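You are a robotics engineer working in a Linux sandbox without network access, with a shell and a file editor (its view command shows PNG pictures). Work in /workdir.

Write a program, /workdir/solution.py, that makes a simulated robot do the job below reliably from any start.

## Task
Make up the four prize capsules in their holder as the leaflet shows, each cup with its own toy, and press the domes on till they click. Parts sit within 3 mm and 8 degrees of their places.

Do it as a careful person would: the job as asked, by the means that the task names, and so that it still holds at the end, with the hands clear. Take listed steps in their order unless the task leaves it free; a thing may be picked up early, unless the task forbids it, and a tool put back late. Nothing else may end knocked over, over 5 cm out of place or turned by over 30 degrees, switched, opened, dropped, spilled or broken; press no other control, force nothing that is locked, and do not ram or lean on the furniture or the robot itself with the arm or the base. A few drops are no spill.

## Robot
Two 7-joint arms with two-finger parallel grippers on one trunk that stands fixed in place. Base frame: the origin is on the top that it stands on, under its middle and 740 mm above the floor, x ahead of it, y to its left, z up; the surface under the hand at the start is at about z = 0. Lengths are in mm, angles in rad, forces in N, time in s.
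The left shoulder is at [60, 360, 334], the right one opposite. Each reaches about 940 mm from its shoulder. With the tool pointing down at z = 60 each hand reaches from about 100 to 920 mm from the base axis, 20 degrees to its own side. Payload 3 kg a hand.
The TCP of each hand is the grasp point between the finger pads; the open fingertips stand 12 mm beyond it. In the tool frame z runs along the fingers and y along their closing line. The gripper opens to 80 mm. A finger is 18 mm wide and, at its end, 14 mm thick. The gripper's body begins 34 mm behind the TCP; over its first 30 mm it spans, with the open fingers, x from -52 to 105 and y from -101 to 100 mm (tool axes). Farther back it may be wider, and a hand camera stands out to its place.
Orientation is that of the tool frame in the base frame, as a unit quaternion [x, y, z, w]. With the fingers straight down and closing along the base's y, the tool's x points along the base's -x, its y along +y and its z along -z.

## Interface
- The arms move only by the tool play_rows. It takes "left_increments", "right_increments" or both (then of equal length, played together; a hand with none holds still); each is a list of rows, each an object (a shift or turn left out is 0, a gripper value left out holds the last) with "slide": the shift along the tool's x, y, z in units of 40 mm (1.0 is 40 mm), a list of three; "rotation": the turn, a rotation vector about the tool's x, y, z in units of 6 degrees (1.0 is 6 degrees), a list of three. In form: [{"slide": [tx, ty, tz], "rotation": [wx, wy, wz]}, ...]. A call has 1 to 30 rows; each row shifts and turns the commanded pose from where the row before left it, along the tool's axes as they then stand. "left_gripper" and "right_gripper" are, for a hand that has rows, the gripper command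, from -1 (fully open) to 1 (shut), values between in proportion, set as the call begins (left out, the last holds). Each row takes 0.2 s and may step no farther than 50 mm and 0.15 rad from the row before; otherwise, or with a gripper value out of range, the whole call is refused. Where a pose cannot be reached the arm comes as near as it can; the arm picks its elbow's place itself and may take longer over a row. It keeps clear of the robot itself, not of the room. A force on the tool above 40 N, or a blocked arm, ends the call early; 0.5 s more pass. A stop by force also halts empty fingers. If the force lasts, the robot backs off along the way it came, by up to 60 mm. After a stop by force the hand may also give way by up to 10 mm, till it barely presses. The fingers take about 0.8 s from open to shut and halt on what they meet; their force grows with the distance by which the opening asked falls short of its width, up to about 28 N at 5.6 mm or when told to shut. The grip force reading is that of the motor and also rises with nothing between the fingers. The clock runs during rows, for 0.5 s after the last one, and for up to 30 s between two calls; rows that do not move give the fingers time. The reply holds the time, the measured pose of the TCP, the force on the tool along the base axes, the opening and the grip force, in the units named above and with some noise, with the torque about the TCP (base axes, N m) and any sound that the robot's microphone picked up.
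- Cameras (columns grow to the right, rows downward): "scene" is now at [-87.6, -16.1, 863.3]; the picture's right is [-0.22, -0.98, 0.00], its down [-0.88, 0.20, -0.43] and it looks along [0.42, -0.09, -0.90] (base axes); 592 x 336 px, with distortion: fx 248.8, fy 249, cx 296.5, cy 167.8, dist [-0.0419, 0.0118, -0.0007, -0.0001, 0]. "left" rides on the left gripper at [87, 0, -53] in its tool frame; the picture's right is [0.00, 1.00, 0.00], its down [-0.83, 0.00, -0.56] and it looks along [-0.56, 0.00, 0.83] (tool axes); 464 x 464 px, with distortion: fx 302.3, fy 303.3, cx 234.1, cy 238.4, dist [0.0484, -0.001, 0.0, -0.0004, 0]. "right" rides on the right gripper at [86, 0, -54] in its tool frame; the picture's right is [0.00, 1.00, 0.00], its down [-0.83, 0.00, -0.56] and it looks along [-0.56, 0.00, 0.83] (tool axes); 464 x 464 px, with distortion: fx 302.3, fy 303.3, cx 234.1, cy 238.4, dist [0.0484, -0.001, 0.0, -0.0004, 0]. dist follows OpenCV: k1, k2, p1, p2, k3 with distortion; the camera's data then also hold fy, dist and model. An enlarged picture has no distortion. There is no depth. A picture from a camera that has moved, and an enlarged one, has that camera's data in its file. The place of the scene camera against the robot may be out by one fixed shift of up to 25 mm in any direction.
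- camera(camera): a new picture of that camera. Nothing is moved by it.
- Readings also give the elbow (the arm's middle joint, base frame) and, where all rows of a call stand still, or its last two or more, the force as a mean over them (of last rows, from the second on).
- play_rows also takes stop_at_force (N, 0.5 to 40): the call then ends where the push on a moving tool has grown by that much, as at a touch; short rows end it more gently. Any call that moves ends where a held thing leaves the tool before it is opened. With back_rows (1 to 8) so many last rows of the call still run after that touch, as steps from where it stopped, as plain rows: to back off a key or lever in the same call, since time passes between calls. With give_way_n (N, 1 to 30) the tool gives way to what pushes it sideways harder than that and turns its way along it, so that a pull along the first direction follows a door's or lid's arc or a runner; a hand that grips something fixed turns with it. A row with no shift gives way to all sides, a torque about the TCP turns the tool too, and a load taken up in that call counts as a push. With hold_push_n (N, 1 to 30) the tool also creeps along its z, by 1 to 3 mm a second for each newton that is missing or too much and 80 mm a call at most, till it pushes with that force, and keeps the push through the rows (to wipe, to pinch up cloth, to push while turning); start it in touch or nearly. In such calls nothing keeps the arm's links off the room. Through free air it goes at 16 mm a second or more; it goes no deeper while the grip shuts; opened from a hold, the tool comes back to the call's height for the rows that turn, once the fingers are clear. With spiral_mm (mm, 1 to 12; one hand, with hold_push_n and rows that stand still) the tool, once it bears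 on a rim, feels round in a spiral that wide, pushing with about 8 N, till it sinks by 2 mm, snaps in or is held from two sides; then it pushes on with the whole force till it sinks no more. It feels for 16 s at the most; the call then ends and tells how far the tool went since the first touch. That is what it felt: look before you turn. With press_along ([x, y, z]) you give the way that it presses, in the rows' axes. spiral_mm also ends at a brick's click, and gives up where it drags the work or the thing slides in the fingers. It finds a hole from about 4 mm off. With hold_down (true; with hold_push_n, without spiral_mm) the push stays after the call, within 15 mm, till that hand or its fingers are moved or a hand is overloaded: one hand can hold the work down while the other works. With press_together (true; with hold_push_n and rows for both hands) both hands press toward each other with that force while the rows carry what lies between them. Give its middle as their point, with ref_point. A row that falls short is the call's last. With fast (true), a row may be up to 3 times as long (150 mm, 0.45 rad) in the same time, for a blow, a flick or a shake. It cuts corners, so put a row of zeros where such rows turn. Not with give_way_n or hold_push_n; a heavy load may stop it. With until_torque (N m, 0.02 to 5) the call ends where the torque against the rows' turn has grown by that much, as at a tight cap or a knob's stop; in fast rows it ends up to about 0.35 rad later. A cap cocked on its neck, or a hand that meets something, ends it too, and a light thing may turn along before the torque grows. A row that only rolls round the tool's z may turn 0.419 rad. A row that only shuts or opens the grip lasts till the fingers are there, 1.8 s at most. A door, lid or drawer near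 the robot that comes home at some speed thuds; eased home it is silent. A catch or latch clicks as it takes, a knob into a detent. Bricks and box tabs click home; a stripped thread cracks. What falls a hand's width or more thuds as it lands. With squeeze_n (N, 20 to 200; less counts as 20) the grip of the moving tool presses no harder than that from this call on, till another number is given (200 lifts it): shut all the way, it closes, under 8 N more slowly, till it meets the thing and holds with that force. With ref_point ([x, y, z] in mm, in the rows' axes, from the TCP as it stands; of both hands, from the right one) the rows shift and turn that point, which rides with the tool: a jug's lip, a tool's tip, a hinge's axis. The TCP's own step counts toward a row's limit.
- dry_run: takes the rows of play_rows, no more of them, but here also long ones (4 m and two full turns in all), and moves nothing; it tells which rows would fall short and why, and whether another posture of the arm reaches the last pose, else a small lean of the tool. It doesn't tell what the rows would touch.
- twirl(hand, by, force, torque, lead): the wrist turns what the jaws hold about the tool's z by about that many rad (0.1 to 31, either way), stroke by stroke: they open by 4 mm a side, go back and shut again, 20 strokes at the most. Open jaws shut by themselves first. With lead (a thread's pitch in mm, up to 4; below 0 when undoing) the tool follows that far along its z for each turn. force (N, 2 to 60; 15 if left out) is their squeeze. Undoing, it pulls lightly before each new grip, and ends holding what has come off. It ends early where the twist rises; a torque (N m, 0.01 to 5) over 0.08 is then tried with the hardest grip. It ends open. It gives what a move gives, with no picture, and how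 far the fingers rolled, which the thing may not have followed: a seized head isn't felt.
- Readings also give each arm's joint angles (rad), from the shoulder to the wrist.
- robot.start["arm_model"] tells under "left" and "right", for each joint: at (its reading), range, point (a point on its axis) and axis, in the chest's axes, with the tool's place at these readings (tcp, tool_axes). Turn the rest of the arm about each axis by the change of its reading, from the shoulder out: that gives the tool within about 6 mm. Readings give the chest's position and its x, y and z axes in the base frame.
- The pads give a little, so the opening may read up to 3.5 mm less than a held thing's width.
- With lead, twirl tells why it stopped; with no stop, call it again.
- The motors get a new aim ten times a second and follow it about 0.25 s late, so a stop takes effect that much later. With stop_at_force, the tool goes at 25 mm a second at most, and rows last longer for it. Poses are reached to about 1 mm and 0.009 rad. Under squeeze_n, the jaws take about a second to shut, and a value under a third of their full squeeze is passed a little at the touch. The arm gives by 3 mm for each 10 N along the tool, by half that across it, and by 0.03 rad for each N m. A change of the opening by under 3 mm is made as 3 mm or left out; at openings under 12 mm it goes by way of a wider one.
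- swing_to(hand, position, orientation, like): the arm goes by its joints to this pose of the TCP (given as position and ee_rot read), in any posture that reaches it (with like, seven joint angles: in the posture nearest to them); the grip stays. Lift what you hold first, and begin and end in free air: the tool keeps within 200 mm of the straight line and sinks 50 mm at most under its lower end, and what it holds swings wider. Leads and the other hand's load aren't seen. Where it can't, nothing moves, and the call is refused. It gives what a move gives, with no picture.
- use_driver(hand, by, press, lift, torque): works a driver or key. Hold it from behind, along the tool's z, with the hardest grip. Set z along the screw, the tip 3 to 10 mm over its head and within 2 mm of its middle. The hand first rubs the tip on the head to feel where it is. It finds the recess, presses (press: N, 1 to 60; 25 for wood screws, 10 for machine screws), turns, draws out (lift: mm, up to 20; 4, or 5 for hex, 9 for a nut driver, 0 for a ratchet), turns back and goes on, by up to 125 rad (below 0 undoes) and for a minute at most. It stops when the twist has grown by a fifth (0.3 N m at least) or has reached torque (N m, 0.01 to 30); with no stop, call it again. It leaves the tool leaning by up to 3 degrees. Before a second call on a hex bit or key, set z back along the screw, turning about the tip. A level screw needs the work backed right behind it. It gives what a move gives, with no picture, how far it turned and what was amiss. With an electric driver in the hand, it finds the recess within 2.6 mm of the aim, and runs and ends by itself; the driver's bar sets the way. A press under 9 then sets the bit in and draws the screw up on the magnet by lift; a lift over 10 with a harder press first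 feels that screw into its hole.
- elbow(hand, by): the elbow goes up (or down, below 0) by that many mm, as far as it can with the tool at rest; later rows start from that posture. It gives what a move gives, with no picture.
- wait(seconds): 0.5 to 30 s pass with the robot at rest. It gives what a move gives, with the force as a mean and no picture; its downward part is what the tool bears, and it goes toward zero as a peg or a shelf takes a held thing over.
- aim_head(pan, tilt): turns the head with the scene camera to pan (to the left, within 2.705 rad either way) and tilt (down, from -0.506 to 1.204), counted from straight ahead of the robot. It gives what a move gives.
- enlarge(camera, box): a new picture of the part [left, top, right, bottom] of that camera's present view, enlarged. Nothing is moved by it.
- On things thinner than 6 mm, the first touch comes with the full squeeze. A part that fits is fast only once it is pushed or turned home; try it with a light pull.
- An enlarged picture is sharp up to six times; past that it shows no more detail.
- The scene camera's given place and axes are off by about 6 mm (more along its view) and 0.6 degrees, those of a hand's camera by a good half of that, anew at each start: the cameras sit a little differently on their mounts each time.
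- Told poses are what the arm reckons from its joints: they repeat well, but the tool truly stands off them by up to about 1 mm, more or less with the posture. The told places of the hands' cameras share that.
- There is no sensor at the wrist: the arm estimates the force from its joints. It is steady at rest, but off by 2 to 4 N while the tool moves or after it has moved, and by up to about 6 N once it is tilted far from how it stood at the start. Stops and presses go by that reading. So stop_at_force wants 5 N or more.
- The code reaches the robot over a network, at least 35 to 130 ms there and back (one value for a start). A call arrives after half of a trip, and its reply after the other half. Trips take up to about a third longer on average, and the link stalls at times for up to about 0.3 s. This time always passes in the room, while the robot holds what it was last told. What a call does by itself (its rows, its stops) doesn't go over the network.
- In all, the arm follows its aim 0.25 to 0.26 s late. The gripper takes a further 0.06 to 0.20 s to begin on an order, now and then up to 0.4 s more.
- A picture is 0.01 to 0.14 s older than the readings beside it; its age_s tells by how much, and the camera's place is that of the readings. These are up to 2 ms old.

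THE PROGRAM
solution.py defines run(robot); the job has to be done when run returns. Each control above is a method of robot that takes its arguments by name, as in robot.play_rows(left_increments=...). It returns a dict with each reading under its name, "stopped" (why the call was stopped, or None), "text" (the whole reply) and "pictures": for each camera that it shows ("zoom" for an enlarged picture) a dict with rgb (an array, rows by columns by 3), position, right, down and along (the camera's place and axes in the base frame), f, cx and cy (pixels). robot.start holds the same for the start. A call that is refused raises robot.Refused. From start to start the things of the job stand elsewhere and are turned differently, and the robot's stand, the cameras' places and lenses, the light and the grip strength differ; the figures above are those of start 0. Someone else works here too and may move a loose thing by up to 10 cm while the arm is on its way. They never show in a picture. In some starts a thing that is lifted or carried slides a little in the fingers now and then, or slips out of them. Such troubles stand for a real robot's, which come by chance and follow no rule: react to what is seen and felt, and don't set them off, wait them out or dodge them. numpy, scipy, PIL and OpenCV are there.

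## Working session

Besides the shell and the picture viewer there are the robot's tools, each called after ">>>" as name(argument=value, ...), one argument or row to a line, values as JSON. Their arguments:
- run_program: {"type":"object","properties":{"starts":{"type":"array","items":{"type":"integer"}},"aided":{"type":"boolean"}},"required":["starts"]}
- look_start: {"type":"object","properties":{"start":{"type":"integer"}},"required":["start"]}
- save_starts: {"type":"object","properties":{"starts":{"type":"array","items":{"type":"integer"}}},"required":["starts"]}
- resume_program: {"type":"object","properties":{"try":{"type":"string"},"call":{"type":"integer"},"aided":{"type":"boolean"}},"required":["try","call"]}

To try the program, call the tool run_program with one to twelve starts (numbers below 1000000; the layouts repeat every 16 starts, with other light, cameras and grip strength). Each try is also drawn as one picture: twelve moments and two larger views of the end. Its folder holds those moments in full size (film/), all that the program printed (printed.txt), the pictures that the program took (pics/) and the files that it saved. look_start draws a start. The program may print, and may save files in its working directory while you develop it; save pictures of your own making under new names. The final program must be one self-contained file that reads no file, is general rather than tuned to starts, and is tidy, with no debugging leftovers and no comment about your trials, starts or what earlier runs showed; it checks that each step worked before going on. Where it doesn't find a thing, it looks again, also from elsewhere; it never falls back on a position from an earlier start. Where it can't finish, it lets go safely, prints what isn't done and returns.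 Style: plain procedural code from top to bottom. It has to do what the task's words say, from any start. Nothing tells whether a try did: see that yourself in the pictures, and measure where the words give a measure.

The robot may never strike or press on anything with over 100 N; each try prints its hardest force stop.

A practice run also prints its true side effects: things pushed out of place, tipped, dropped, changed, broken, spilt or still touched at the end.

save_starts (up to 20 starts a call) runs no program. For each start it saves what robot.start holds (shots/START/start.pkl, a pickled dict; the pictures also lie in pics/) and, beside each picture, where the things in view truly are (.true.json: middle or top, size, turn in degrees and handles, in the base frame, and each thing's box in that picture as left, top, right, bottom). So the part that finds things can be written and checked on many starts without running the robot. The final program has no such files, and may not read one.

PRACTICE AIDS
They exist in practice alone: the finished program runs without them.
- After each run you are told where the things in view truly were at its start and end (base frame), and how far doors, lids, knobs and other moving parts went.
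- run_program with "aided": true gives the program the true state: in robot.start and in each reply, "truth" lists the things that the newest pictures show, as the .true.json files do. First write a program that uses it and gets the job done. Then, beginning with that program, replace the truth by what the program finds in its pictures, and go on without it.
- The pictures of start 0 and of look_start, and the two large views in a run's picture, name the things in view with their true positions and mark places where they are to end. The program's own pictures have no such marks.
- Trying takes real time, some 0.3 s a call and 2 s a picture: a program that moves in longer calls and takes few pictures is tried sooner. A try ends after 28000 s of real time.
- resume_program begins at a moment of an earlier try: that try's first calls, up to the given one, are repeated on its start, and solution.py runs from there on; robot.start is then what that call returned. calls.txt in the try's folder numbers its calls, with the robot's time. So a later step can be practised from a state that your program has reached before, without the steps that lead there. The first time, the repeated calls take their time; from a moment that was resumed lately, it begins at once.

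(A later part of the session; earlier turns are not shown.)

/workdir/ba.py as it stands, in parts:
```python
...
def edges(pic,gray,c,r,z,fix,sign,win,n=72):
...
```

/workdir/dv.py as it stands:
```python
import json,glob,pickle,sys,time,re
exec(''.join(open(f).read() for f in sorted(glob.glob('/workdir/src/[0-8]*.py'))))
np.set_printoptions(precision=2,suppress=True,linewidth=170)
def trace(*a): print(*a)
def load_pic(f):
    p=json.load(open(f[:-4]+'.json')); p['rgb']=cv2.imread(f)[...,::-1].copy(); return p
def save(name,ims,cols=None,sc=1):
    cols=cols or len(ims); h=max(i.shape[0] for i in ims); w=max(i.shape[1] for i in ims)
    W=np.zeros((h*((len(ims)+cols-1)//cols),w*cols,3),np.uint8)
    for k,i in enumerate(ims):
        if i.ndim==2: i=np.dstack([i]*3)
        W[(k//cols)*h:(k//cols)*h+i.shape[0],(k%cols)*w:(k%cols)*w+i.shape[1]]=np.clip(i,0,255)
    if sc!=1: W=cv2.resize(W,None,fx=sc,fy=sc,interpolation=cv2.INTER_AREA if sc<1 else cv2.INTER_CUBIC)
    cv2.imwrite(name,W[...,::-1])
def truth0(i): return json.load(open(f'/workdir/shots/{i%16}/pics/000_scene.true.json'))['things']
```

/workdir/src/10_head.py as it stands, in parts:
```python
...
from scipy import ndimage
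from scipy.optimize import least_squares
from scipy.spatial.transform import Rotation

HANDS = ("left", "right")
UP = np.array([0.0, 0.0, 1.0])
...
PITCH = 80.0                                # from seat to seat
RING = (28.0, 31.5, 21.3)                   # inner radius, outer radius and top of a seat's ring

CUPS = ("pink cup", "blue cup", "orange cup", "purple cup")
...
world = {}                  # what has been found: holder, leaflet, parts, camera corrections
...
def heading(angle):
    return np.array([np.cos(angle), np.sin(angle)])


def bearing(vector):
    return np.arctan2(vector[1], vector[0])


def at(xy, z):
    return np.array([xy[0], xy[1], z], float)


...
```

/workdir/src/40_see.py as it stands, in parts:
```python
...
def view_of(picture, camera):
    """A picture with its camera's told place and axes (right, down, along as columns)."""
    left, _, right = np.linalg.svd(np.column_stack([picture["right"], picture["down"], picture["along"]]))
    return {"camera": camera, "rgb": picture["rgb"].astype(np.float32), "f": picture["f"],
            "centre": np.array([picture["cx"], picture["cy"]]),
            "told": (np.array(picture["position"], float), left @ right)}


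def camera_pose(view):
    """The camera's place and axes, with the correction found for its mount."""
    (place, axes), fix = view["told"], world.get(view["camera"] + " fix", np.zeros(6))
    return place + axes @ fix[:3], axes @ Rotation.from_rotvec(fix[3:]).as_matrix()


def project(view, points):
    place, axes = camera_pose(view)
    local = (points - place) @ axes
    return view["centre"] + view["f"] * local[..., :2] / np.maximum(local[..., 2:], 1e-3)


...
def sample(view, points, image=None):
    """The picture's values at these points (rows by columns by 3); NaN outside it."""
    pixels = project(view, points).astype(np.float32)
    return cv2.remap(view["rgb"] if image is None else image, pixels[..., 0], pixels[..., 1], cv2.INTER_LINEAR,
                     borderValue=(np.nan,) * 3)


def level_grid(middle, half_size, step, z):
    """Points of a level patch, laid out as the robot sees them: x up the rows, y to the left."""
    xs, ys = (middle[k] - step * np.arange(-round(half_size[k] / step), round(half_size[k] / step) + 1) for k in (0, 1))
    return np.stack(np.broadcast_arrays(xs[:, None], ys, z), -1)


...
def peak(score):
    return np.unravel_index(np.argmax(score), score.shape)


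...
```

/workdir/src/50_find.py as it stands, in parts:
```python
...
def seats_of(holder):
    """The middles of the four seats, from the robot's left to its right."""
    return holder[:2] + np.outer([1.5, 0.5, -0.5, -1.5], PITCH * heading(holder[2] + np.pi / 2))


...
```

View /workdir/pics/a.png

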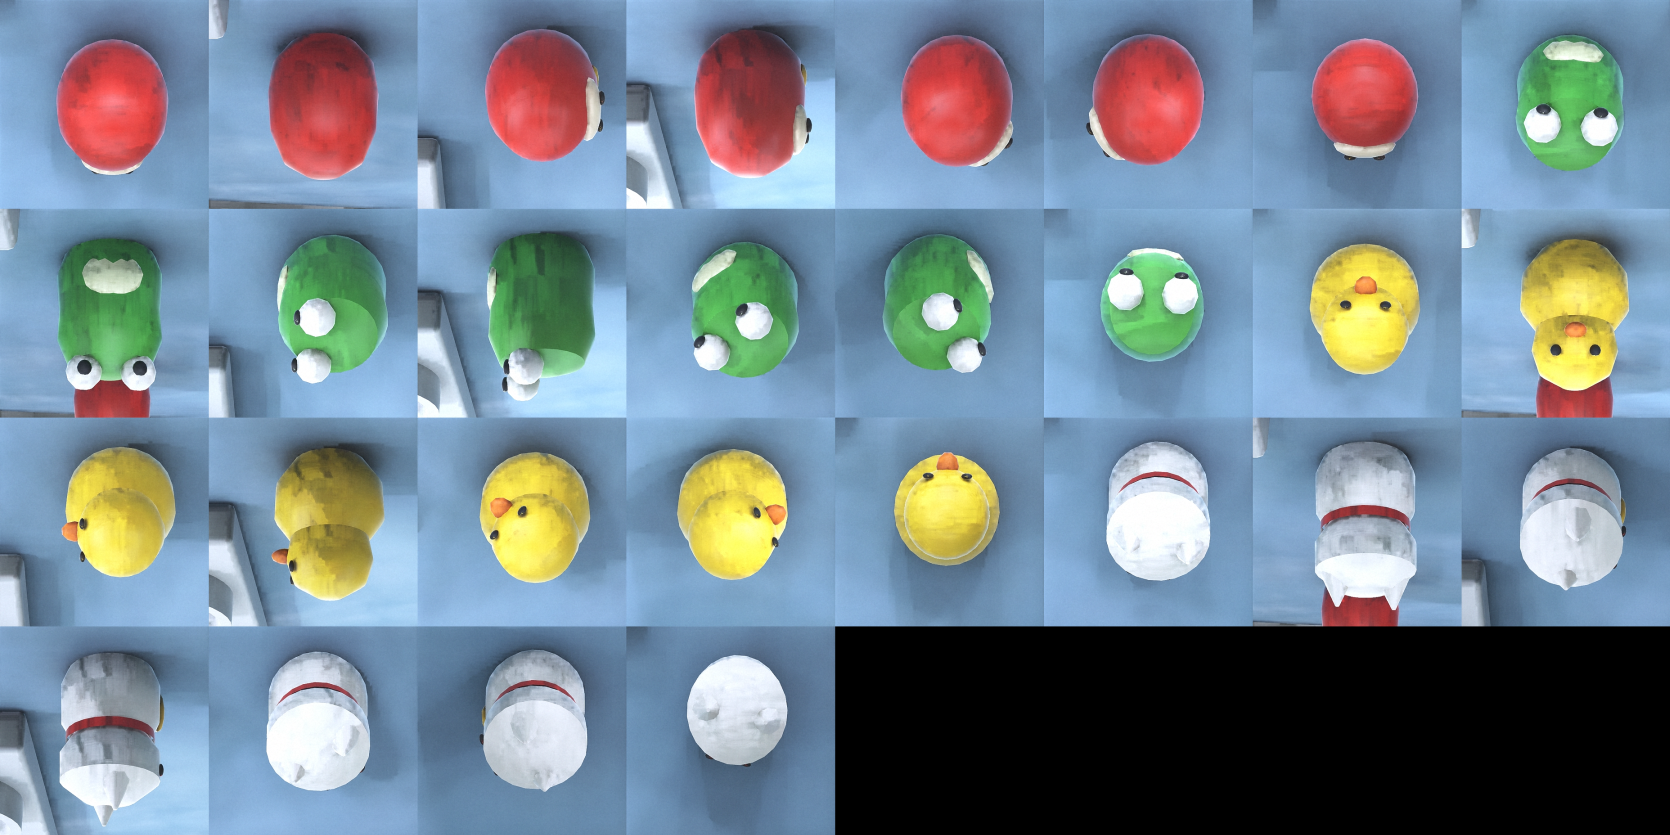

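```bash
cd /workdir; python3 - <<'EOF'
s=open('/workdir/src/10_head.py').read()
s=s.replace('''RING = (28.0, 31.5, 21.3)                   # inner radius, outer radius and top of a seat's ring
''','''FLOOR = 12.0                                # height of a seat's floor

# Pale round bands: radius, height over the thing's foot, half width, half height, and the sides
# (-1 inner, 1 outer) that show as edges.
BANDS = {"seat": (29.75, 21.3, 1.75, 0.0, (-1, 1)),
         "cup": (21.7, 26.0, 0.5, 0.0, (-1,)),
         "dome": (25.8, 1.1, 0.5, 1.1, (-1, 1))}
''')
open('/workdir/src/10_head.py','w').write(s)
s=open('/workdir/src/50_find.py').read()
s=s.replace('RING[2]','BANDS["seat"][1]')
open('/workdir/src/50_find.py','w').write(s)
EOF
cat > src/55_measure.py <<'EOF'

# ---------------------------------------------------------------- measuring things

def band_outline(view, kind, foot, lean=(0, 0)):
    """The edges of a band in a picture: their pixels, and the directions in which it gets brighter."""
    radius, height, half_width, half_height, sides = BANDS[kind]
    tipped = Rotation.from_rotvec([*lean, 0]).as_matrix()
    outward = heading(np.linspace(0, 2 * np.pi, 72, endpoint=False)).T @ tipped[:, :2].T
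    points = foot + radius * outward + height * tipped[:, 2]
    middle, wider, higher = project(view, points + np.array([0 * outward, outward, 0 * outward + tipped[:, 2]]))
    normal = (np.roll(middle, 1, 0) - np.roll(middle, -1, 0)) @ [[0, 1], [-1, 0]]
    normal *= (np.sign(((wider - middle) * normal).sum(1)) / np.linalg.norm(normal, axis=1))[:, None]
    half = (half_width * np.abs(((wider - middle) * normal).sum(1))
            + half_height * np.abs(((higher - middle) * normal).sum(1)))[:, None]
    return np.vstack([middle + side * half * normal for side in sides]), np.vstack([-side * normal for side in sides])


def brightness(view):
    if "brightness" not in view:
        view["brightness"] = cv2.GaussianBlur(40 * np.log(view["rgb"] @ np.float32([0.45, 0.4, 0.15]) + 25), (0, 0), 0.9)
    return view["brightness"]


def edges_near(view, pixels, normals, window):
    """How far along each normal the nearest clear rise in brightness lies; NaN where there is none."""
    steps = np.arange(-window - 1, window + 1.01, 0.25)
    line = pixels[:, None] + steps[:, None] * normals[:, None]
    rise = 4 * np.gradient(ndimage.map_coordinates(brightness(view), [line[..., 1], line[..., 0]], order=1,
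                                                   cval=np.nan), axis=1)
    rise = np.nan_to_num(rise) * np.isfinite(rise).all(1)[:, None]
    best = (np.sqrt(np.maximum(rise, 0)) * (1 - 0.4 * (steps / (window + 1)) ** 2)).argmax(1)
    top = rise[np.arange(len(rise)), best]
    weight = np.maximum(rise - 0.6 * top[:, None], 0) * (np.abs(steps - steps[best][:, None]) <= 1.5)
    return np.where((top > 0.5) & (np.abs(steps[best]) <= window), weight @ steps / (weight.sum(1) + 1e-9), np.nan)


def fit_outlines(outlines, start, leeway, windows):
    """Fit the numbers that `outlines` turns into (view, pixels, normals) to the pictures' edges.

    Gives them, and the share of the outlines' points that lie on an edge.
    """
    numbers, leeway = np.array(start, float), np.array(leeway, float)
    for window in windows:
        drawn = outlines(numbers)
        pixels, normals = (np.vstack([outline[k] for outline in drawn]) for k in (1, 2))
        offsets = np.concatenate([edges_near(*outline, window) for outline in drawn])
        seen = np.isfinite(offsets)

        def misses(trial):
            moved = np.vstack([outline[1] for outline in outlines(trial)]) - pixels
            return np.append(((moved * normals).sum(1) - offsets)[seen], 0.5 * (trial - start) / leeway)

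        fit = least_squares(misses, numbers, loss="cauchy", f_scale=max(0.5, window / 4), x_scale=leeway, max_nfev=12)
        numbers = fit.x
    inside = ((pixels > 3) & (pixels < np.array(drawn[0][0]["rgb"].shape[1::-1]) - 4)).all(1)
    return numbers, (np.abs(fit.fun[:seen.sum()]) < 1).sum() / max(inside.sum(), len(inside) / 3)


def band_votes(view, kind, foot, reach):
    """Where, within `reach` of `foot` and at its height, the picture shows such a band best."""
    radius, height, half_width, half_height, sides = BANDS[kind]
    step, size = 0.5, int((radius + 5) / 0.5)
    grid = level_grid(foot, [reach + size * step] * 2, step, foot[2] + height)
    slopes = np.nan_to_num(np.gradient(cv2.GaussianBlur(sample(view, grid, brightness(view)), (0, 0), 0.8)))
    slopes /= np.maximum(np.hypot(*slopes), 1.5)
    offsets = np.mgrid[-size:size + 1, -size:size + 1] * step
    distance = np.hypot(*offsets) + 1e-9
    weight = sum(-side * np.exp(-((distance - radius - side * (half_width + half_height / 2)) / 0.5) ** 2) for side in sides)
    votes = sum(cv2.matchTemplate(slope.astype(np.float32), (weight * offset / distance).astype(np.float32), cv2.TM_CCORR)
                for slope, offset in zip(slopes, offsets)) / np.abs(weight).sum()
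    return votes.max(), at(grid[size:, size:][peak(votes)], foot[2])


def measure_band(view, kind, foot, reach, drops=(0,), free=False):
    """A cup's or dome's foot, its lean, and the share of its band that shows there.

    It is sought within `reach` of `foot`, and so far below it as `drops` say. Unless it is
    `free`, it is taken to stand upright at that height.
    """
    start = max((band_votes(view, kind, foot - drop * UP, reach) for drop in drops), key=lambda vote: vote[0])[1]
    numbers, share = fit_outlines(lambda trial: [(view, *band_outline(view, kind, trial[:3], trial[3:]))],
                                  [*start, 0, 0], [3, 3] + ([3, 0.1, 0.1] if free else [0.01, 1e-4, 1e-4]),
                                  (6, 4, 2.5, 2) if free else (4, 2.5, 2))
    return numbers[:3], numbers[3:], share


def dark_spots(view, middle):
    """The pixels of the small black spots near a point."""
    scale = view["f"] / np.linalg.norm(middle - camera_pose(view)[0])
    value = cv2.GaussianBlur(view["rgb"].max(2), (0, 0), 0.15 * scale)
    size = 2 * int(2.4 * scale) + 1
    around = cv2.morphologyEx(value, cv2.MORPH_CLOSE, cv2.getStructuringElement(cv2.MORPH_ELLIPSE, (size, size)))
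    depth = np.maximum(0.62 - value / (around + 1), 0) * (around > 60)
    labels, count = ndimage.label(depth > 0)
    indices = np.arange(1, count + 1)
    areas = ndimage.sum(depth > 0, labels, indices) / scale ** 2
    kept = indices[(areas > 0.7) & (areas < 11) & (ndimage.maximum(depth, labels, indices) > 0.1)] if count else []
    return np.array(ndimage.center_of_mass(np.minimum(depth, 0.1), labels, kept)).reshape(-1, 2)[:, ::-1]
EOF
cat > t_band.py <<'EOF'
from dv import *
L=pickle.load(open('runs/006_start14/log.pkl','rb'))
for h in HANDS: world[h+' fix']=np.load(f'fix_{h}.npy')[:6]
print(L[0].keys(), L[0]['pose'])
for k,l in enumerate(L):
    kind='cup' if 'cup' in l['tag'] else 'dome' if 'dome' in l['tag'] else None
    if not kind: continue
    v=view_of(l['pic'],l['cam']); tcp=np.array(l['pose'][0]); st=l['tag'][len(kind):]
    g=24 if kind=='cup' else 13.5
    foot=at(tcp,0 if st in('pre','at') else (12 if kind=='cup' else 34) if st=='after' else tcp[2]-g)
    if st=='pre': foot=at(l['P'],0)
    t0=time.time(); a=measure_band(v,kind,foot,8); t1=time.time(); b=measure_band(v,kind,foot,8,(0,3,6),True)
    print(k,l['tag'],a[0]-foot,round(a[2],2),'|',b[0]-foot,np.degrees(b[1]),round(b[2],2),round(t1-t0,2),round(time.time()-t1,2))
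    if kind=='dome' and st=='over':
        a=measure_band(v,'cup',at(tcp,12),4); print('    cup',a[0]-at(tcp,12),a[2])
EOF
python3 t_band.py
```

```text
dict_keys(['tag', 'cam', 'P', 'pic', 'pose', 'truth']) ([434.2, 398.5, 59.1], [0.0, 1.0, 0.0, -0.003])
0 cuppre [1.21 0.68 1.13] 1.0 | [1.26 0.72 1.1 ] [ 0.09 -0.05] 1.0 0.02 0.03
1 cupat [3.37 1.35 0.  ] 0.44 | [1.07 0.71 1.3 ] [ 0.06 -0.06] 1.0 0.03 0.03
2 cupheld [3.51 1.06 0.  ] 0.4 | [ 5.02  1.1  -0.52] [ 0.06 -1.33] 1.0 0.03 0.03
3 cupover [3.7  0.87 0.  ] 0.56 | [ 5.05  0.9  -0.34] [ 0.12 -1.4 ] 1.0 0.03 0.03
4 cupdown [3.49 1.04 0.  ] 0.46 | [ 5.06  1.08 -0.48] [ 0.04 -1.37] 0.97 0.03 0.03
5 cupafter [1.31 0.86 1.07] 1.0 | [1.38 0.87 1.02] [ 0.03 -0.08] 1.0 0.02 0.03
6 cuppre [1.38 0.81 1.15] 1.0 | [1.41 0.83 1.13] [ 0.05 -0.03] 1.0 0.02 0.03
7 cupat [ 3.89 -0.04  0.  ] 0.46 | [1.41 0.72 1.45] [ 0.06 -0.04] 1.0 0.03 0.03
8 cupheld [ 2.14  0.56 -0.  ] 0.58 | [ 4.75  1.2  -1.41] [ 0.18 -0.76] 1.0 0.02 0.03
9 cupover [ 3.83  1.26 -0.8 ] 0.92 | [ 4.77  1.3  -1.13] [ 0.14 -0.79] 1.0 0.03 0.03
10 cupdown [2.33 1.87 0.  ] 0.71 | [ 4.93  1.47 -1.21] [ 0.08 -1.25] 1.0 0.03 0.03
11 cupafter [ 1.05 -0.2   1.22] 1.0 | [ 1.05 -0.21  1.23] [-0.02 -0.  ] 1.0 0.02 0.03
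24 domepre [1.85 0.73 0.  ] 0.19 | [1.   0.81 2.04] [ 0.04 -0.79] 0.64 0.03 0.04
25 domeat [2.39 0.74 0.  ] 0.31 | [0.29 1.11 2.42] [-0.51 -0.08] 0.74 0.03 0.05
26 domeheld [ 1.59  3.77 -0.  ] 0.19 | [10.03  1.36 -7.66] [-0.73 -2.18] 0.5 0.02 0.04
27 domeover [ 1.86 -1.45  0.  ] 0.26 | [ 9.27  0.77 -6.08] [-0.04 -3.22] 0.53 0.02 0.04
    cup [ 1.4  -1.16  0.  ] 0.9166666666666666
28 domedown [2.02 1.   0.  ] 0.39 | [1.5  1.27 0.9 ] [ 1.53 -0.65] 0.53 0.02 0.05
29 domeafter [ 2.34 -0.22  0.  ] 0.38 | [ 0.73 -0.47  2.34] [2.22 0.8 ] 0.4 0.03 0.05
30 domepre [-0.03  0.16 -0.  ] 0.53 | [ 0.01  0.2  -0.25] [-0.81 -0.49] 0.6 0.03 0.05
31 domeat [ 0.43 -0.3   0.  ] 0.74 | [ 0.54 -0.13 -0.07] [-0.32 -0.09] 0.77 0.04 0.04
32 domeheld [-1.1  -3.62 -0.  ] 0.19 | [10.79 -0.1  -8.75] [-0.   -3.22] 0.52 0.03 0.05
33 domeover [-1.04 -3.14  0.  ] 0.24 | [10.64  0.09 -9.53] [-0.34 -2.48] 0.47 0.03 0.05
    cup [ 1.16 -0.45 -0.  ] 0.4305555555555556
34 domedown [ 0.29 -0.01 -0.  ] 0.58 | [ 1.39  0.2  -0.76] [ 0.28 -0.59] 0.64 0.03 0.05
35 domeafter [1.9  0.32 0.  ] 0.47 | [ 2.18  0.64 -1.58] [1.91 2.05] 0.47 0.03 0.04
```

```bash
cd /workdir; python3 - <<'EOF'
s=open('/workdir/src/55_measure.py').read()
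s=s.replace('''def band_outline(view, kind, foot, lean=(0, 0)):
    """The edges of a band in a picture: their pixels, and the directions in which it gets brighter."""
    radius, height, half_width, half_height, sides = BANDS[kind]
    tipped = Rotation.from_rotvec([*lean, 0]).as_matrix()
    outward = heading(np.linspace(0, 2 * np.pi, 72, endpoint=False)).T @ tipped[:, :2].T
    points = foot + radius * outward + height * tipped[:, 2]
''','''def band_outline(view, kind, foot, lean=(0, 0), stretch=(0, 0)):
    """The edges of a band in a picture: their pixels, and the directions in which it gets brighter.

    A grip stretches the band along and across the camera's line of sight.
    """
    radius, height, half_width, half_height, sides = BANDS[kind]
    axes = camera_pose(view)[1]
    tipped = (Rotation.from_rotvec([*lean, 0]) * Rotation.from_euler("z", bearing(axes[:, 0]) + np.pi / 2)).as_matrix()
    circle = heading(np.linspace(0, 2 * np.pi, 72, endpoint=False)).T
    outward = circle @ tipped[:, :2].T
    points = foot + (circle * np.add(radius, stretch)) @ tipped[:, :2].T + height * tipped[:, 2]
''')
s+='''

def fit_camera(camera, views, holder, leeway):
    """Correct a camera's mount from its views of the empty seats. Gives the holder and the fit's share."""
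    def outlines(trial):
        world[camera + " fix"] = trial[:6]
        return [(view, *band_outline(view, "seat", at(seat, 0))) for view in views for seat in seats_of(trial[6:])]

    numbers, share = fit_outlines(outlines, [*world.get(camera + " fix", np.zeros(6)), *holder], leeway,
                                  (9, 6, 4, 3, 2, 1.5))
    world[camera + " fix"] = numbers[:6]
    return numbers[6:], share
'''
open('/workdir/src/55_measure.py','w').write(s)
EOF
cat > t_cal.py <<'EOF'
from dv import *
L=pickle.load(open('runs/005_start14/log.pkl','rb'))
for h in HANDS:
    V=[view_of(l['pic'],h) for l in L if l['cam']==h]
    print([(np.round(l['pose'][0]).tolist(), round(np.degrees(bearing(np.array(l['pic']['along'])))), round(l['pic']['f'])) for l in L if l['cam']==h])
    t0=time.time()
    H,sh=fit_camera(h,V,np.array([338,-27,0.]),[5]*3+[.01]*3+[10,10,.05]); print(H,sh,world[h+' fix']*[1,1,1,57,57,57],np.load(f'fix_{h}.npy')*np.r_[1,1,1,57,57,57,np.ones(7)],time.time()-t0)
    np.save(f'fix2_{h}.npy',world[h+' fix'])
    # free ring geometry
    def outl(t):
        world[h+' fix']=t[:6]; BANDS['seat']=(t[9],t[10],t[11],0,(-1,1)); 
        S=t[6:8]+np.outer([1.5,.5,-.5,-1.5],t[12]*heading(t[8]+np.pi/2))
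        return [(v,*band_outline(v,'seat',at(s,0))) for v in V for s in S]
    n,sh=fit_outlines(outl,[*world[h+' fix'],*H,29.75,21.3,1.75,80],[5]*3+[.01]*3+[10,10,.05,1,.01,1,1],(2,1.5)); print('  free',n,sh); BANDS['seat']=(29.75,21.3,1.75,0,(-1,1))
EOF
python3 t_cal.py
```

```text
[([333.0, -27.0, 180.0], 0, 318), ([333.0, -27.0, 180.0], -70, 315), ([333.0, -27.0, 180.0], 70, 314), ([333.0, -27.0, 100.0], 70, 312), ([333.0, -28.0, 100.0], -70, 312), ([333.0, -26.0, 100.0], 0, 312), ([300.0, -28.0, 150.0], 0, 312), ([400.0, -27.0, 150.0], -1, 312), ([333.0, 50.0, 120.0], -80, 312), ([333.0, -32.0, 120.0], 8, 312)]
[340.5  -28.97   0.  ] 0.9105877448937058 [-0.19  1.53  7.52 -0.15 -0.1   0.08] [ -0.09   1.8    6.87  -0.15  -0.14   0.14 340.51 -28.97   0.    80.19  28.11  31.54  21.71] 1.8732235431671143
  free [ -0.11   1.78   6.95  -0.    -0.     0.   340.51 -28.98   0.    29.78  21.68   1.75  80.16] 0.9130887869945811
[([333.0, -27.0, 180.0], 0, 319), ([333.0, -27.0, 180.0], -70, 315), ([334.0, -26.0, 180.0], 70, 315), ([333.0, -27.0, 100.0], 70, 312), ([333.0, -27.0, 100.0], -70, 312), ([333.0, -27.0, 100.0], 0, 312), ([300.0, -27.0, 150.0], 0, 312), ([399.0, -26.0, 150.0], 1, 312), ([333.0, 50.0, 119.0], -80, 312), ([333.0, -100.0, 120.0], 80, 312)]
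[340.3  -30.21  -0.01] 0.8643334644121117 [-0.09 -4.13 -0.93 -0.18 -0.36  0.13] [ -0.34  -4.03   0.81  -0.06  -0.25  -0.02 340.23 -30.13  -0.    79.35  27.75  31.28  20.94] 2.301891326904297
  free [ -0.33  -4.     0.82  -0.    -0.     0.   340.23 -30.17  -0.    29.45  20.99   1.86  79.31] 0.8800157356412274
```

```bash
cd /workdir; cat > t_cal.py <<'EOF'
from dv import *
L=pickle.load(open('runs/005_start14/log.pkl','rb'))
M=pickle.load(open('runs/006_start14/log.pkl','rb'))
for h in HANDS:
  VV=[view_of(l['pic'],h) for l in L if l['cam']==h]
  for idx in ([0,1,2],[3,4,5]):
   for tl in (1e-5,.005):
    V=[VV[i] for i in idx]; world[h+' fix']=np.zeros(6)
    def outl(t):
        world[h+' fix']=t[:6]; R=Rotation.from_rotvec([*t[9:11],0]); c=at(t[6:8],0)
        return [(v,*band_outline(v,'seat',c+R.apply(at(s,0)-c),t[9:11])) for v in V for s in seats_of(t[6:9])]
    n,sh=fit_outlines(outl,[*np.zeros(6),338,-27,0,0,0],[5]*3+[.01]*3+[10,10,.05,tl,tl],(9,6,4,3,2,1.5)); world[h+' fix']=n[:6]
    print(h,idx,n*[1,1,1,57,57,57,1,1,57,57,57],round(sh,2))
    if idx[0]==3 and tl>1e-3: np.save(f'fix2_{h}.npy',n[:6])
    out=[]
    for k,l in enumerate(M):
        if l['cam']!=h or l['tag'] not in ('cuppre','cupat','cupheld','cupafter','domeat','domepre'): continue
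        kind=l['tag'][:3] if 'cup' in l['tag'] else 'dome'; st=l['tag'][len(kind):]; v=view_of(l['pic'],h); tcp=np.array(l['pose'][0])
        foot=at(tcp,0 if st in('pre','at') else 12 if st=='after' else tcp[2]-24)
        b=measure_band(v,kind,foot,8,(-2,0,3),True); out.append(f"{l['tag']}{np.round(b[0]-foot,1)}")
    print('    ',*out)
EOF
python3 t_cal.py
```

```text
left [0, 1, 2] [-33.01   7.09  11.53  -0.23  13.27 -19.39 341.62 -25.7   23.75  -0.    -0.  ] 0.93
     cuppre[1.6 0.6 0.3] cupat[1.5 1.  0.5] cupheld[ 4.9  2.8 -1.3] cupafter[1.8 1.3 0.3] cuppre[1.5 1.4 0.4] cupat[1.8 1.  0.7] cupheld[ 4.6  2.8 -2.2] cupafter[1.8 0.2 0.5] domepre[1.7 1.1 1.3] domeat[0.6 0.8 1.7]
left [0, 1, 2] [-37.37   8.87  12.74  -0.25  15.27 -22.48 341.61 -25.2   27.42  -0.12   0.05] 0.93
     cuppre[1.7 0.9 0.3] cupat[1.4 1.3 0.5] cupheld[ 4.7  3.3 -1.3] cupafter[1.8 1.5 0.3] cuppre[1.4 1.7 0.4] cupat[1.8 1.3 0.7] cupheld[ 4.5  3.2 -2.2] cupafter[1.9 0.4 0.5] domepre[1.7 1.4 1.3] domeat[0.5 1.  1.7]
left [3, 4, 5] [ -0.02   1.44   7.54  -0.18  -0.14   0.19 340.35 -28.93   0.01  -0.     0.  ] 0.93
     cuppre[1.2 0.3 0.4] cupat[1.2 0.8 0.6] cupheld[ 5.1  1.1 -1.2] cupafter[1.5 1.  0.3] cuppre[1.3 1.2 0.4] cupat[1.5 0.8 0.7] cupheld[ 4.9  1.2 -2.1] cupafter[ 1.2 -0.1  0.5] domepre[0.3 1.4 2.6] domeat[0.4 1.2 1.7]
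left [3, 4, 5] [  0.67   1.43   7.55  -0.19  -0.4    0.36 340.33 -28.98  -0.28  -0.09   0.03] 0.93
     cuppre[1.2 0.3 0.4] cupat[1.2 0.9 0.6] cupheld[ 5.1  1.2 -1.2] cupafter[1.5 0.9 0.3] cuppre[1.3 1.2 0.4] cupat[1.5 0.9 0.7] cupheld[ 4.9  1.3 -2.1] cupafter[ 1.2 -0.1  0.5] domepre[0.3 1.5 2.6] domeat[0.4 1.3 1.7]
right [0, 1, 2] [ 12.65  -2.93  -0.59  -0.07  -4.9    6.8  339.7  -30.97  -8.41  -0.     0.  ] 0.92
     domepre[-1.2  0.1  1.6] domeat[-0.2 -0.1  1.7]
right [0, 1, 2] [  1.39  -3.69  -1.06  -0.1   -0.77   0.41 340.17 -30.13  -0.8   -0.12   0.23] 0.92
     domepre[-1.2  0.4  1.6] domeat[-0.2  0.4  1.7]
right [3, 4, 5] [-21.29  -1.74   0.4   -0.09   7.24 -11.04 340.89 -28.42  13.18  -0.    -0.  ] 0.92
     domepre[-1.4 -0.3  1.4] domeat[-0.3 -0.3  1.5]
right [3, 4, 5] [-14.66  -2.86  -0.36  -0.08   4.84  -7.57 340.78 -28.99   8.95  -0.02  -0.07] 0.92
     domepre[-1.4 -0.2  1.4] domeat[-0.3 -0.2  1.6]
```

```bash
cd /workdir; python3 - <<'EOF'
s=open('/workdir/src/55_measure.py').read()
i=s.index('    numbers, leeway = np.array(start'); j=s.index('def band_votes')
s=s[:i]+'''    numbers, leeway = np.array(start, float), np.array(leeway, float)
    for window in windows:
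        drawn = outlines(numbers)
        pixels, normals = (np.vstack([outline[k] for outline in drawn]) for k in (1, 2))
        offsets = np.concatenate([edges_near(*outline, window) for outline in drawn])
        seen = np.isfinite(offsets)
        slopes = np.array([((np.vstack([outline[1] for outline in outlines(numbers + nudge / 20)]) - pixels) * normals).sum(1)
                           for nudge in np.diag(leeway)]).T[seen] * 20
        misses, drift = offsets[seen], (numbers - start) / leeway
        for _ in range(8):
            weighted = slopes.T / (1 + (misses / max(0.5, window / 4)) ** 2)
            step = np.linalg.solve(weighted @ slopes + np.eye(len(numbers)), weighted @ offsets[seen] - drift)
            misses = offsets[seen] - slopes @ step
        numbers = numbers + step * leeway
    inside = ((pixels > 3) & (pixels < np.array(drawn[0][0]["rgb"].shape[1::-1]) - 4)).all(1)
    return numbers, (np.abs(misses) < 1).sum() / max(inside.sum(), len(inside) / 3)


'''+s[j:]
open('/workdir/src/55_measure.py','w').write(s)
s=open('/workdir/src/10_head.py').read()
s=s.replace("from scipy.optimize import least_squares\n","")
open('/workdir/src/10_head.py','w').write(s)
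EOF
cat > t_cal.py <<'EOF'
from dv import *
L=pickle.load(open('runs/005_start14/log.pkl','rb'))
M=pickle.load(open('runs/006_start14/log.pkl','rb'))
for h in HANDS:
    VV=[view_of(l['pic'],h) for l in L if l['cam']==h]
    H,sh=fit_camera(h,VV[3:6],np.array([338,-27,0.]),[5]*3+[.006]*3+[10,10,.05]); print(h,H*[1,1,57],sh,world[h+' fix']*[1,1,1,57,57,57]); np.save(f'fix2_{h}.npy',world[h+' fix'])
ims=[]
for k,l in enumerate(M):
    kind='cup' if 'cup' in l['tag'] else 'dome' if 'dome' in l['tag'] else None
    if not kind: continue
    v=view_of(l['pic'],l['cam']); tcp=np.array(l['pose'][0]); st=l['tag'][len(kind):]
    if st=='at': g=tcp[2]
    if st in('pre','at','after') and kind=='dome':
        foot=at(tcp,34 if st=='after' else 0); f0=measure_band(v,kind,foot,8,(-2,0),True)[0]
        def outl(t):
            BANDS['dome']=(t[3],1.1,t[4],t[5],(-1,1)); return [(v,*band_outline(v,kind,t[:3]))]
        n,sh=fit_outlines(outl,[*f0[:2],foot[2]+.4,25.8,.5,1.1],[3,3,.01,1,1,1],(6,4,3,2,2)); print(k,l['tag'],n-[*foot,0,0,0],round(sh,2))
        if k in (24,31):
            im=cv2.resize((v['rgb']-v['rgb'].mean((0,1)))*2.5+128,None,fx=2,fy=2)
            for p in outl(n)[0][1]: cv2.circle(im,tuple(np.round(p*2+.5).astype(int)),1,(255,0,0),-1)
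            ims.append(im[100:900,100:850])
        BANDS['dome']=(25.8,1.1,.5,1.1,(-1,1))
    if st in('held','over','down') and kind=='cup':
        foot=at(tcp,tcp[2]-g+0.5)+[1.2,1,0]
        n,sh=fit_outlines(lambda t:[(v,*band_outline(v,kind,t[:3],(0,0),t[3:]))],[*foot,0,0],[3,3,.01,3,3],(12,9,6,4,3,2)); print(k,l['tag'],n-[*at(tcp,foot[2]),0,0],round(sh,2))
save('pics/a.png',ims)
EOF
python3 t_cal.py
```

```text
left [340.36 -28.9    0.22] 0.9287856071964018 [-0.32  1.45  7.54 -0.18 -0.02  0.02]
right [338.24 -27.85  -0.01] 0.48124098124098125 [ 1.84 -2.54 -0.22 -0.   -0.05 -0.05]
2 cupheld [ 1.5   1.11  0.    0.04 -0.82] 1.0
3 cupover [ 1.83  0.91  0.    0.16 -0.73] 1.0
4 cupdown [ 1.6   1.09  0.    0.08 -0.79] 0.97
8 cupheld [ 1.31  1.17 -0.   -0.35 -0.83] 1.0
9 cupover [ 1.82  1.29  0.   -0.2  -0.71] 1.0
10 cupdown [ 1.65  1.48  0.    0.04 -0.76] 1.0
24 domepre [ 2.13  0.97  0.4  26.43  0.03  1.46] 0.96
25 domeat [ 2.19  0.82  0.4  26.39  0.03  1.48] 0.97
29 domeafter [ 2.06 -0.15  0.4  25.83  0.42  1.61] 0.64
30 domepre [ 1.01  2.4   0.4  26.17  0.08  1.39] 0.94
31 domeat [ 2.7   2.27  0.4  26.26  0.08  1.45] 0.97
35 domeafter [ 3.04  3.08  0.4  25.98 -0.22  2.64] 0.53
```

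View /workdir/pics/a.png

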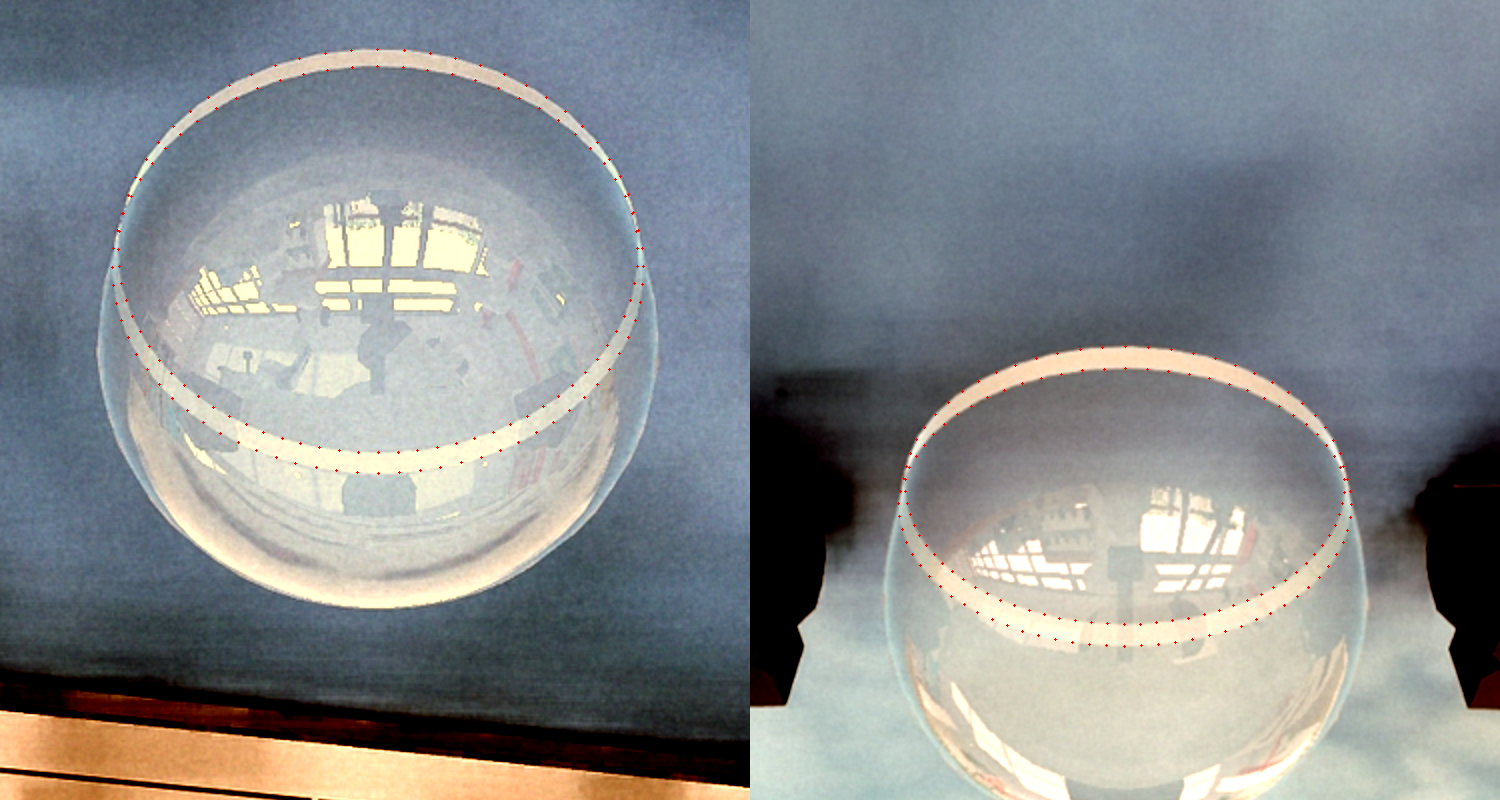

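```bash
cd /workdir; grep -n -i "gap\|dome" runs/007_start14/printed.txt | head -40 | cut -c1-170
```

```text
2:      [('cup', [340.0, 89.0, 25.0], 25.0, 0), ('doll', [339.0, 92.0, 32.0], 45.0, 0), ('dome', [340.0, 91.0, 103.0], -105.0, 0)]
3:left [340.3  90.5  70. ] -> [340.9, 90.0, 69.7] F [1.7, -1.5, -0.1] gap 51.5 None
4:      [('cup', [340.0, 89.0, 25.0], 25.0, 0), ('doll', [339.0, 92.0, 32.0], 45.0, 0), ('dome', [341.0, 90.0, 73.0], -104.0, 0)]
5:left [340.3  90.5  62. ] -> [339.9, 91.0, 62.6] F [1.0, -0.9, 0.3] gap 51.5 None
6:      [('cup', [340.0, 89.0, 25.0], 25.0, 0), ('doll', [339.0, 92.0, 32.0], 45.0, 0), ('dome', [340.0, 91.0, 65.0], -105.0, 0)]
7:left [340.3  90.5  56. ] -> [340.4, 90.5, 55.9] F [2.4, 0.7, 0.5] gap 51.5 None
8:      [('cup', [340.0, 89.0, 25.0], 25.0, 0), ('doll', [339.0, 92.0, 32.0], 45.0, 0), ('dome', [340.0, 91.0, 59.0], -104.0, 1)]
9:left [340.3  90.5  52. ] -> [340.6, 90.4, 51.8] F [1.0, 1.0, 1.7] gap 51.5 None
10:      [('cup', [340.0, 89.0, 25.0], 25.0, 0), ('doll', [339.0, 92.0, 32.0], 45.0, 0), ('dome', [341.0, 91.0, 55.0], -104.0, 0)]
11:left [340.3  90.5  50. ] -> [340.2, 90.4, 49.9] F [0.8, 1.6, 1.8] gap 51.5 None
12:      [('cup', [340.0, 91.0, 25.0], 27.0, 0), ('doll', [341.0, 96.0, 32.0], 41.0, 0), ('dome', [340.0, 91.0, 53.0], -104.0, 0)]
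13: t 121.5 [340.4, 90.3, 48.9] F [0.5, 1.6, 2.2] gap 51.5 22.6 q [0.625, 0.246, 0.101, 2.73, -0.187, 0.169, 0.909] []
14:      [('cup', [340.0, 91.0, 25.0], 27.0, 0), ('doll', [341.0, 96.0, 32.0], 41.0, 0), ('dome', [340.0, 91.0, 52.0], -104.0, 0)]
15: t 123.3 [340.4, 90.3, 48.9] F [0.6, 1.6, 2.2] gap 51.5 22.8 q [0.625, 0.246, 0.101, 2.73, -0.187, 0.169, 0.909] []
16:      [('cup', [340.0, 91.0, 25.0], 27.0, 0), ('doll', [341.0, 96.0, 32.0], 41.0, 0), ('dome', [340.0, 91.0, 52.0], -104.0, 0)]
17: t 125.1 [340.5, 90.3, 48.8] F [0.7, 1.4, 4.5] gap 51.5 22.0 q [0.623, 0.246, 0.103, 2.73, -0.187, 0.168, 0.908] []
18:      [('cup', [340.0, 91.0, 25.0], 27.0, 0), ('doll', [341.0, 96.0, 32.0], 41.0, 0), ('dome', [340.0, 91.0, 51.0], -104.0, 0)]
19: t 126.9 [340.5, 90.3, 48.8] F [0.8, 0.9, 4.9] gap 51.5 22.5 q [0.623, 0.246, 0.101, 2.73, -0.187, 0.168, 0.908] []
20:      [('cup', [340.0, 91.0, 25.0], 27.0, 0), ('doll', [341.0, 96.0, 32.0], 41.0, 0), ('dome', [340.0, 91.0, 51.0], -104.0, 0)]
21: t 128.7 [340.3, 90.3, 48.7] F [2.2, 0.3, 5.3] gap 51.5 22.4 q [0.627, 0.246, 0.099, 2.73, -0.188, 0.168, 0.911] []
22:      [('cup', [340.0, 90.0, 25.0], 27.0, 0), ('doll', [341.0, 96.0, 32.0], 41.0, 0), ('dome', [340.0, 91.0, 51.0], -104.0, 0)]
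23: t 130.6 [340.3, 90.2, 47.1] F [0.8, 1.7, 9.1] gap 51.5 22.4 q [0.627, 0.251, 0.098, 2.73, -0.19, 0.159, 0.911] ['heard: snap']
24:      [('cup', [340.0, 91.0, 25.0], 27.0, 0), ('doll', [341.0, 96.0, 32.0], 41.0, 0), ('dome', [340.0, 91.0, 50.0], -104.0, 0)]
25: t 134.2 [340.5, 90.0, 47.1] F [1.3, 0.9, 8.7] gap 51.5 21.8 q [0.627, 0.253, 0.099, 2.73, -0.19, 0.159, 0.911] []
26:      [('cup', [340.0, 90.0, 25.0], 27.0, 0), ('doll', [341.0, 96.0, 32.0], 42.0, 0), ('dome', [340.0, 90.0, 50.0], -104.0, 0)]
27: t 136.0 [340.2, 90.4, 47.2] F [1.6, 0.6, 2.1] gap 51.5 22.2 q [0.627, 0.251, 0.098, 2.73, -0.19, 0.164, 0.911] []
28:      [('cup', [340.0, 91.0, 25.0], 27.0, 0), ('doll', [340.0, 96.0, 32.0], 42.0, 0), ('dome', [340.0, 91.0, 50.0], -104.0, 0)]
29: t 137.8 [340.1, 90.5, 48.7] F [1.6, 0.8, 0.2] gap 51.5 22.5 q [0.625, 0.244, 0.101, 2.731, -0.187, 0.169, 0.909] []
30:      [('cup', [340.0, 91.0, 27.0], 27.0, 0), ('doll', [340.0, 96.0, 33.0], 42.0, 0), ('dome', [340.0, 91.0, 52.0], -104.0, 0)]
31: t 139.6 [340.2, 90.5, 50.8] F [1.0, 1.3, 0.8] gap 51.5 22.1 q [0.621, 0.237, 0.106, 2.733, -0.183, 0.175, 0.906] []
32:      [('cup', [340.0, 91.0, 29.0], 27.0, 0), ('doll', [340.0, 96.0, 35.0], 42.0, 0), ('dome', [340.0, 91.0, 54.0], -104.0, 0)]
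33:grip t 142.0 [340.2, 90.5, 50.7] F [1.1, 1.3, 0.9] gap 62.5 0.1 q [0.621, 0.237, 0.106, 2.733, -0.183, 0.175, 0.906] []
34:      [('cup', [340.0, 90.0, 25.0], 26.0, 0), ('doll', [335.0, 90.0, 32.0], 40.0, 0), ('dome', [340.0, 90.0, 50.0], -105.0, 0)]
35:left [340.3  90.5 100. ] -> [339.6, 90.6, 100.3] F [1.6, -2.2, -1.3] gap 62.5 None
36:      [('cup', [340.0, 90.0, 25.0], 26.0, 0), ('doll', [335.0, 90.0, 32.0], 40.0, 0), ('dome', [340.0, 90.0, 50.0], -105.0, 0)]
```

```bash
cd /workdir; sed -i 's/"dome": (25.8, 1.1, 0.5, 1.1, (-1, 1))/"dome": (26.35, 1.5, 0.05, 1.45, (-1, 1))/' src/10_head.py; cat > t_eye.py <<'EOF'
from dv import *
from scipy.optimize import least_squares
L=pickle.load(open('runs/008_start14/log.pkl','rb')); world['left fix']=np.load('fix2_left.npy')
TR={'doll':(403,150,90),'frog':(402,149,-94),'chick':(401,150,-91),'cat':(399,150,79)}
ims=[]
for toy,(x,y,yaw) in TR.items():
    obs=[]
    for l in L:
        if not l['tag'].startswith(toy): continue
        v=view_of(l['pic'],'left'); S=dark_spots(v,np.array([x,y,20.])); im=v['rgb'].copy()
        for p in S: cv2.circle(im,tuple(np.round(p).astype(int)),20,(0,255,255),3); obs.append((v,p))
        ims.append(im)
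    def res(t):
        f=heading(t[2]); s=heading(t[2]+np.pi/2); E=np.array([at(t[:2]+k*t[3]*s,t[4]) for k in(-1,1)])
        return np.concatenate([min(project(v,E)-p,key=np.linalg.norm) for v,p in obs])
    a=np.radians(yaw-90)
    o=least_squares(res,[*(np.array([x,y])+9*heading(a)),a,4.5,24],loss='cauchy',f_scale=4)
    print(toy,len(obs),o.x[:2]-[x,y],np.degrees(o.x[2]),o.x[3:],np.round(o.fun))
save('pics/a.png',ims,7,0.36)
EOF
python3 t_eye.py
```

```text
doll 14 [13.42  1.3 ] -178.56995246397503 [ 3.76 21.96] [ -35.  256.  -41. -122.   89.  150.   -1.    0.   -0.    1.  394.  -23.   60.  198.   16.  132.    2.    2.   -0.   -1.   -2.   -2.    1.   -1.    1.    2.    2.   -0.]
frog 17 [-6.65  2.05] -3.7962807650913337 [ 5.94 30.2 ] [   5.   -5.    4.   -6.  -14.   24.   -3.    0.   -4.    0.  183. -104.   -0.    1.   -0.    0.  175.  167.    1.    1.    1.    0.   -0.   -2.   -0.   -1.    1.    0.
    1.    0.    0.    3.   -0.    3.]
chick 23 [-6.97  1.15] -181.65378627071917 [ 4.21 27.18] [   0.   -2.    1.   -1.   32.   64.   -7.    3.   -7.    3.   25.  -65.  -31.  -65.  201. -140. -128.  171.   -1.    2.    1.    2. -119.  257.   17.   33.   -1.   -1.
    2.   -5. -126.   86.    0.   -3.   -0.   -2.   90.  138.    0.   -1.   -1.    1.    1.    1.    1.    2.]
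cat 19 [11.24 -0.79] -12.37585187979002 [ 4.69 25.94] [ -68.  207.  -48.  296.  -22.  138.  -15.  143.   22.  -34.  111. -102.   67.  175.  119.  103.   -1.    0.   -1.  134.  283.  158.  117.   93.   -1.   -0.    1.  208.
  100.  180. -120.  118.   -1.   -0.    1.   -1.    1.    1.]
```

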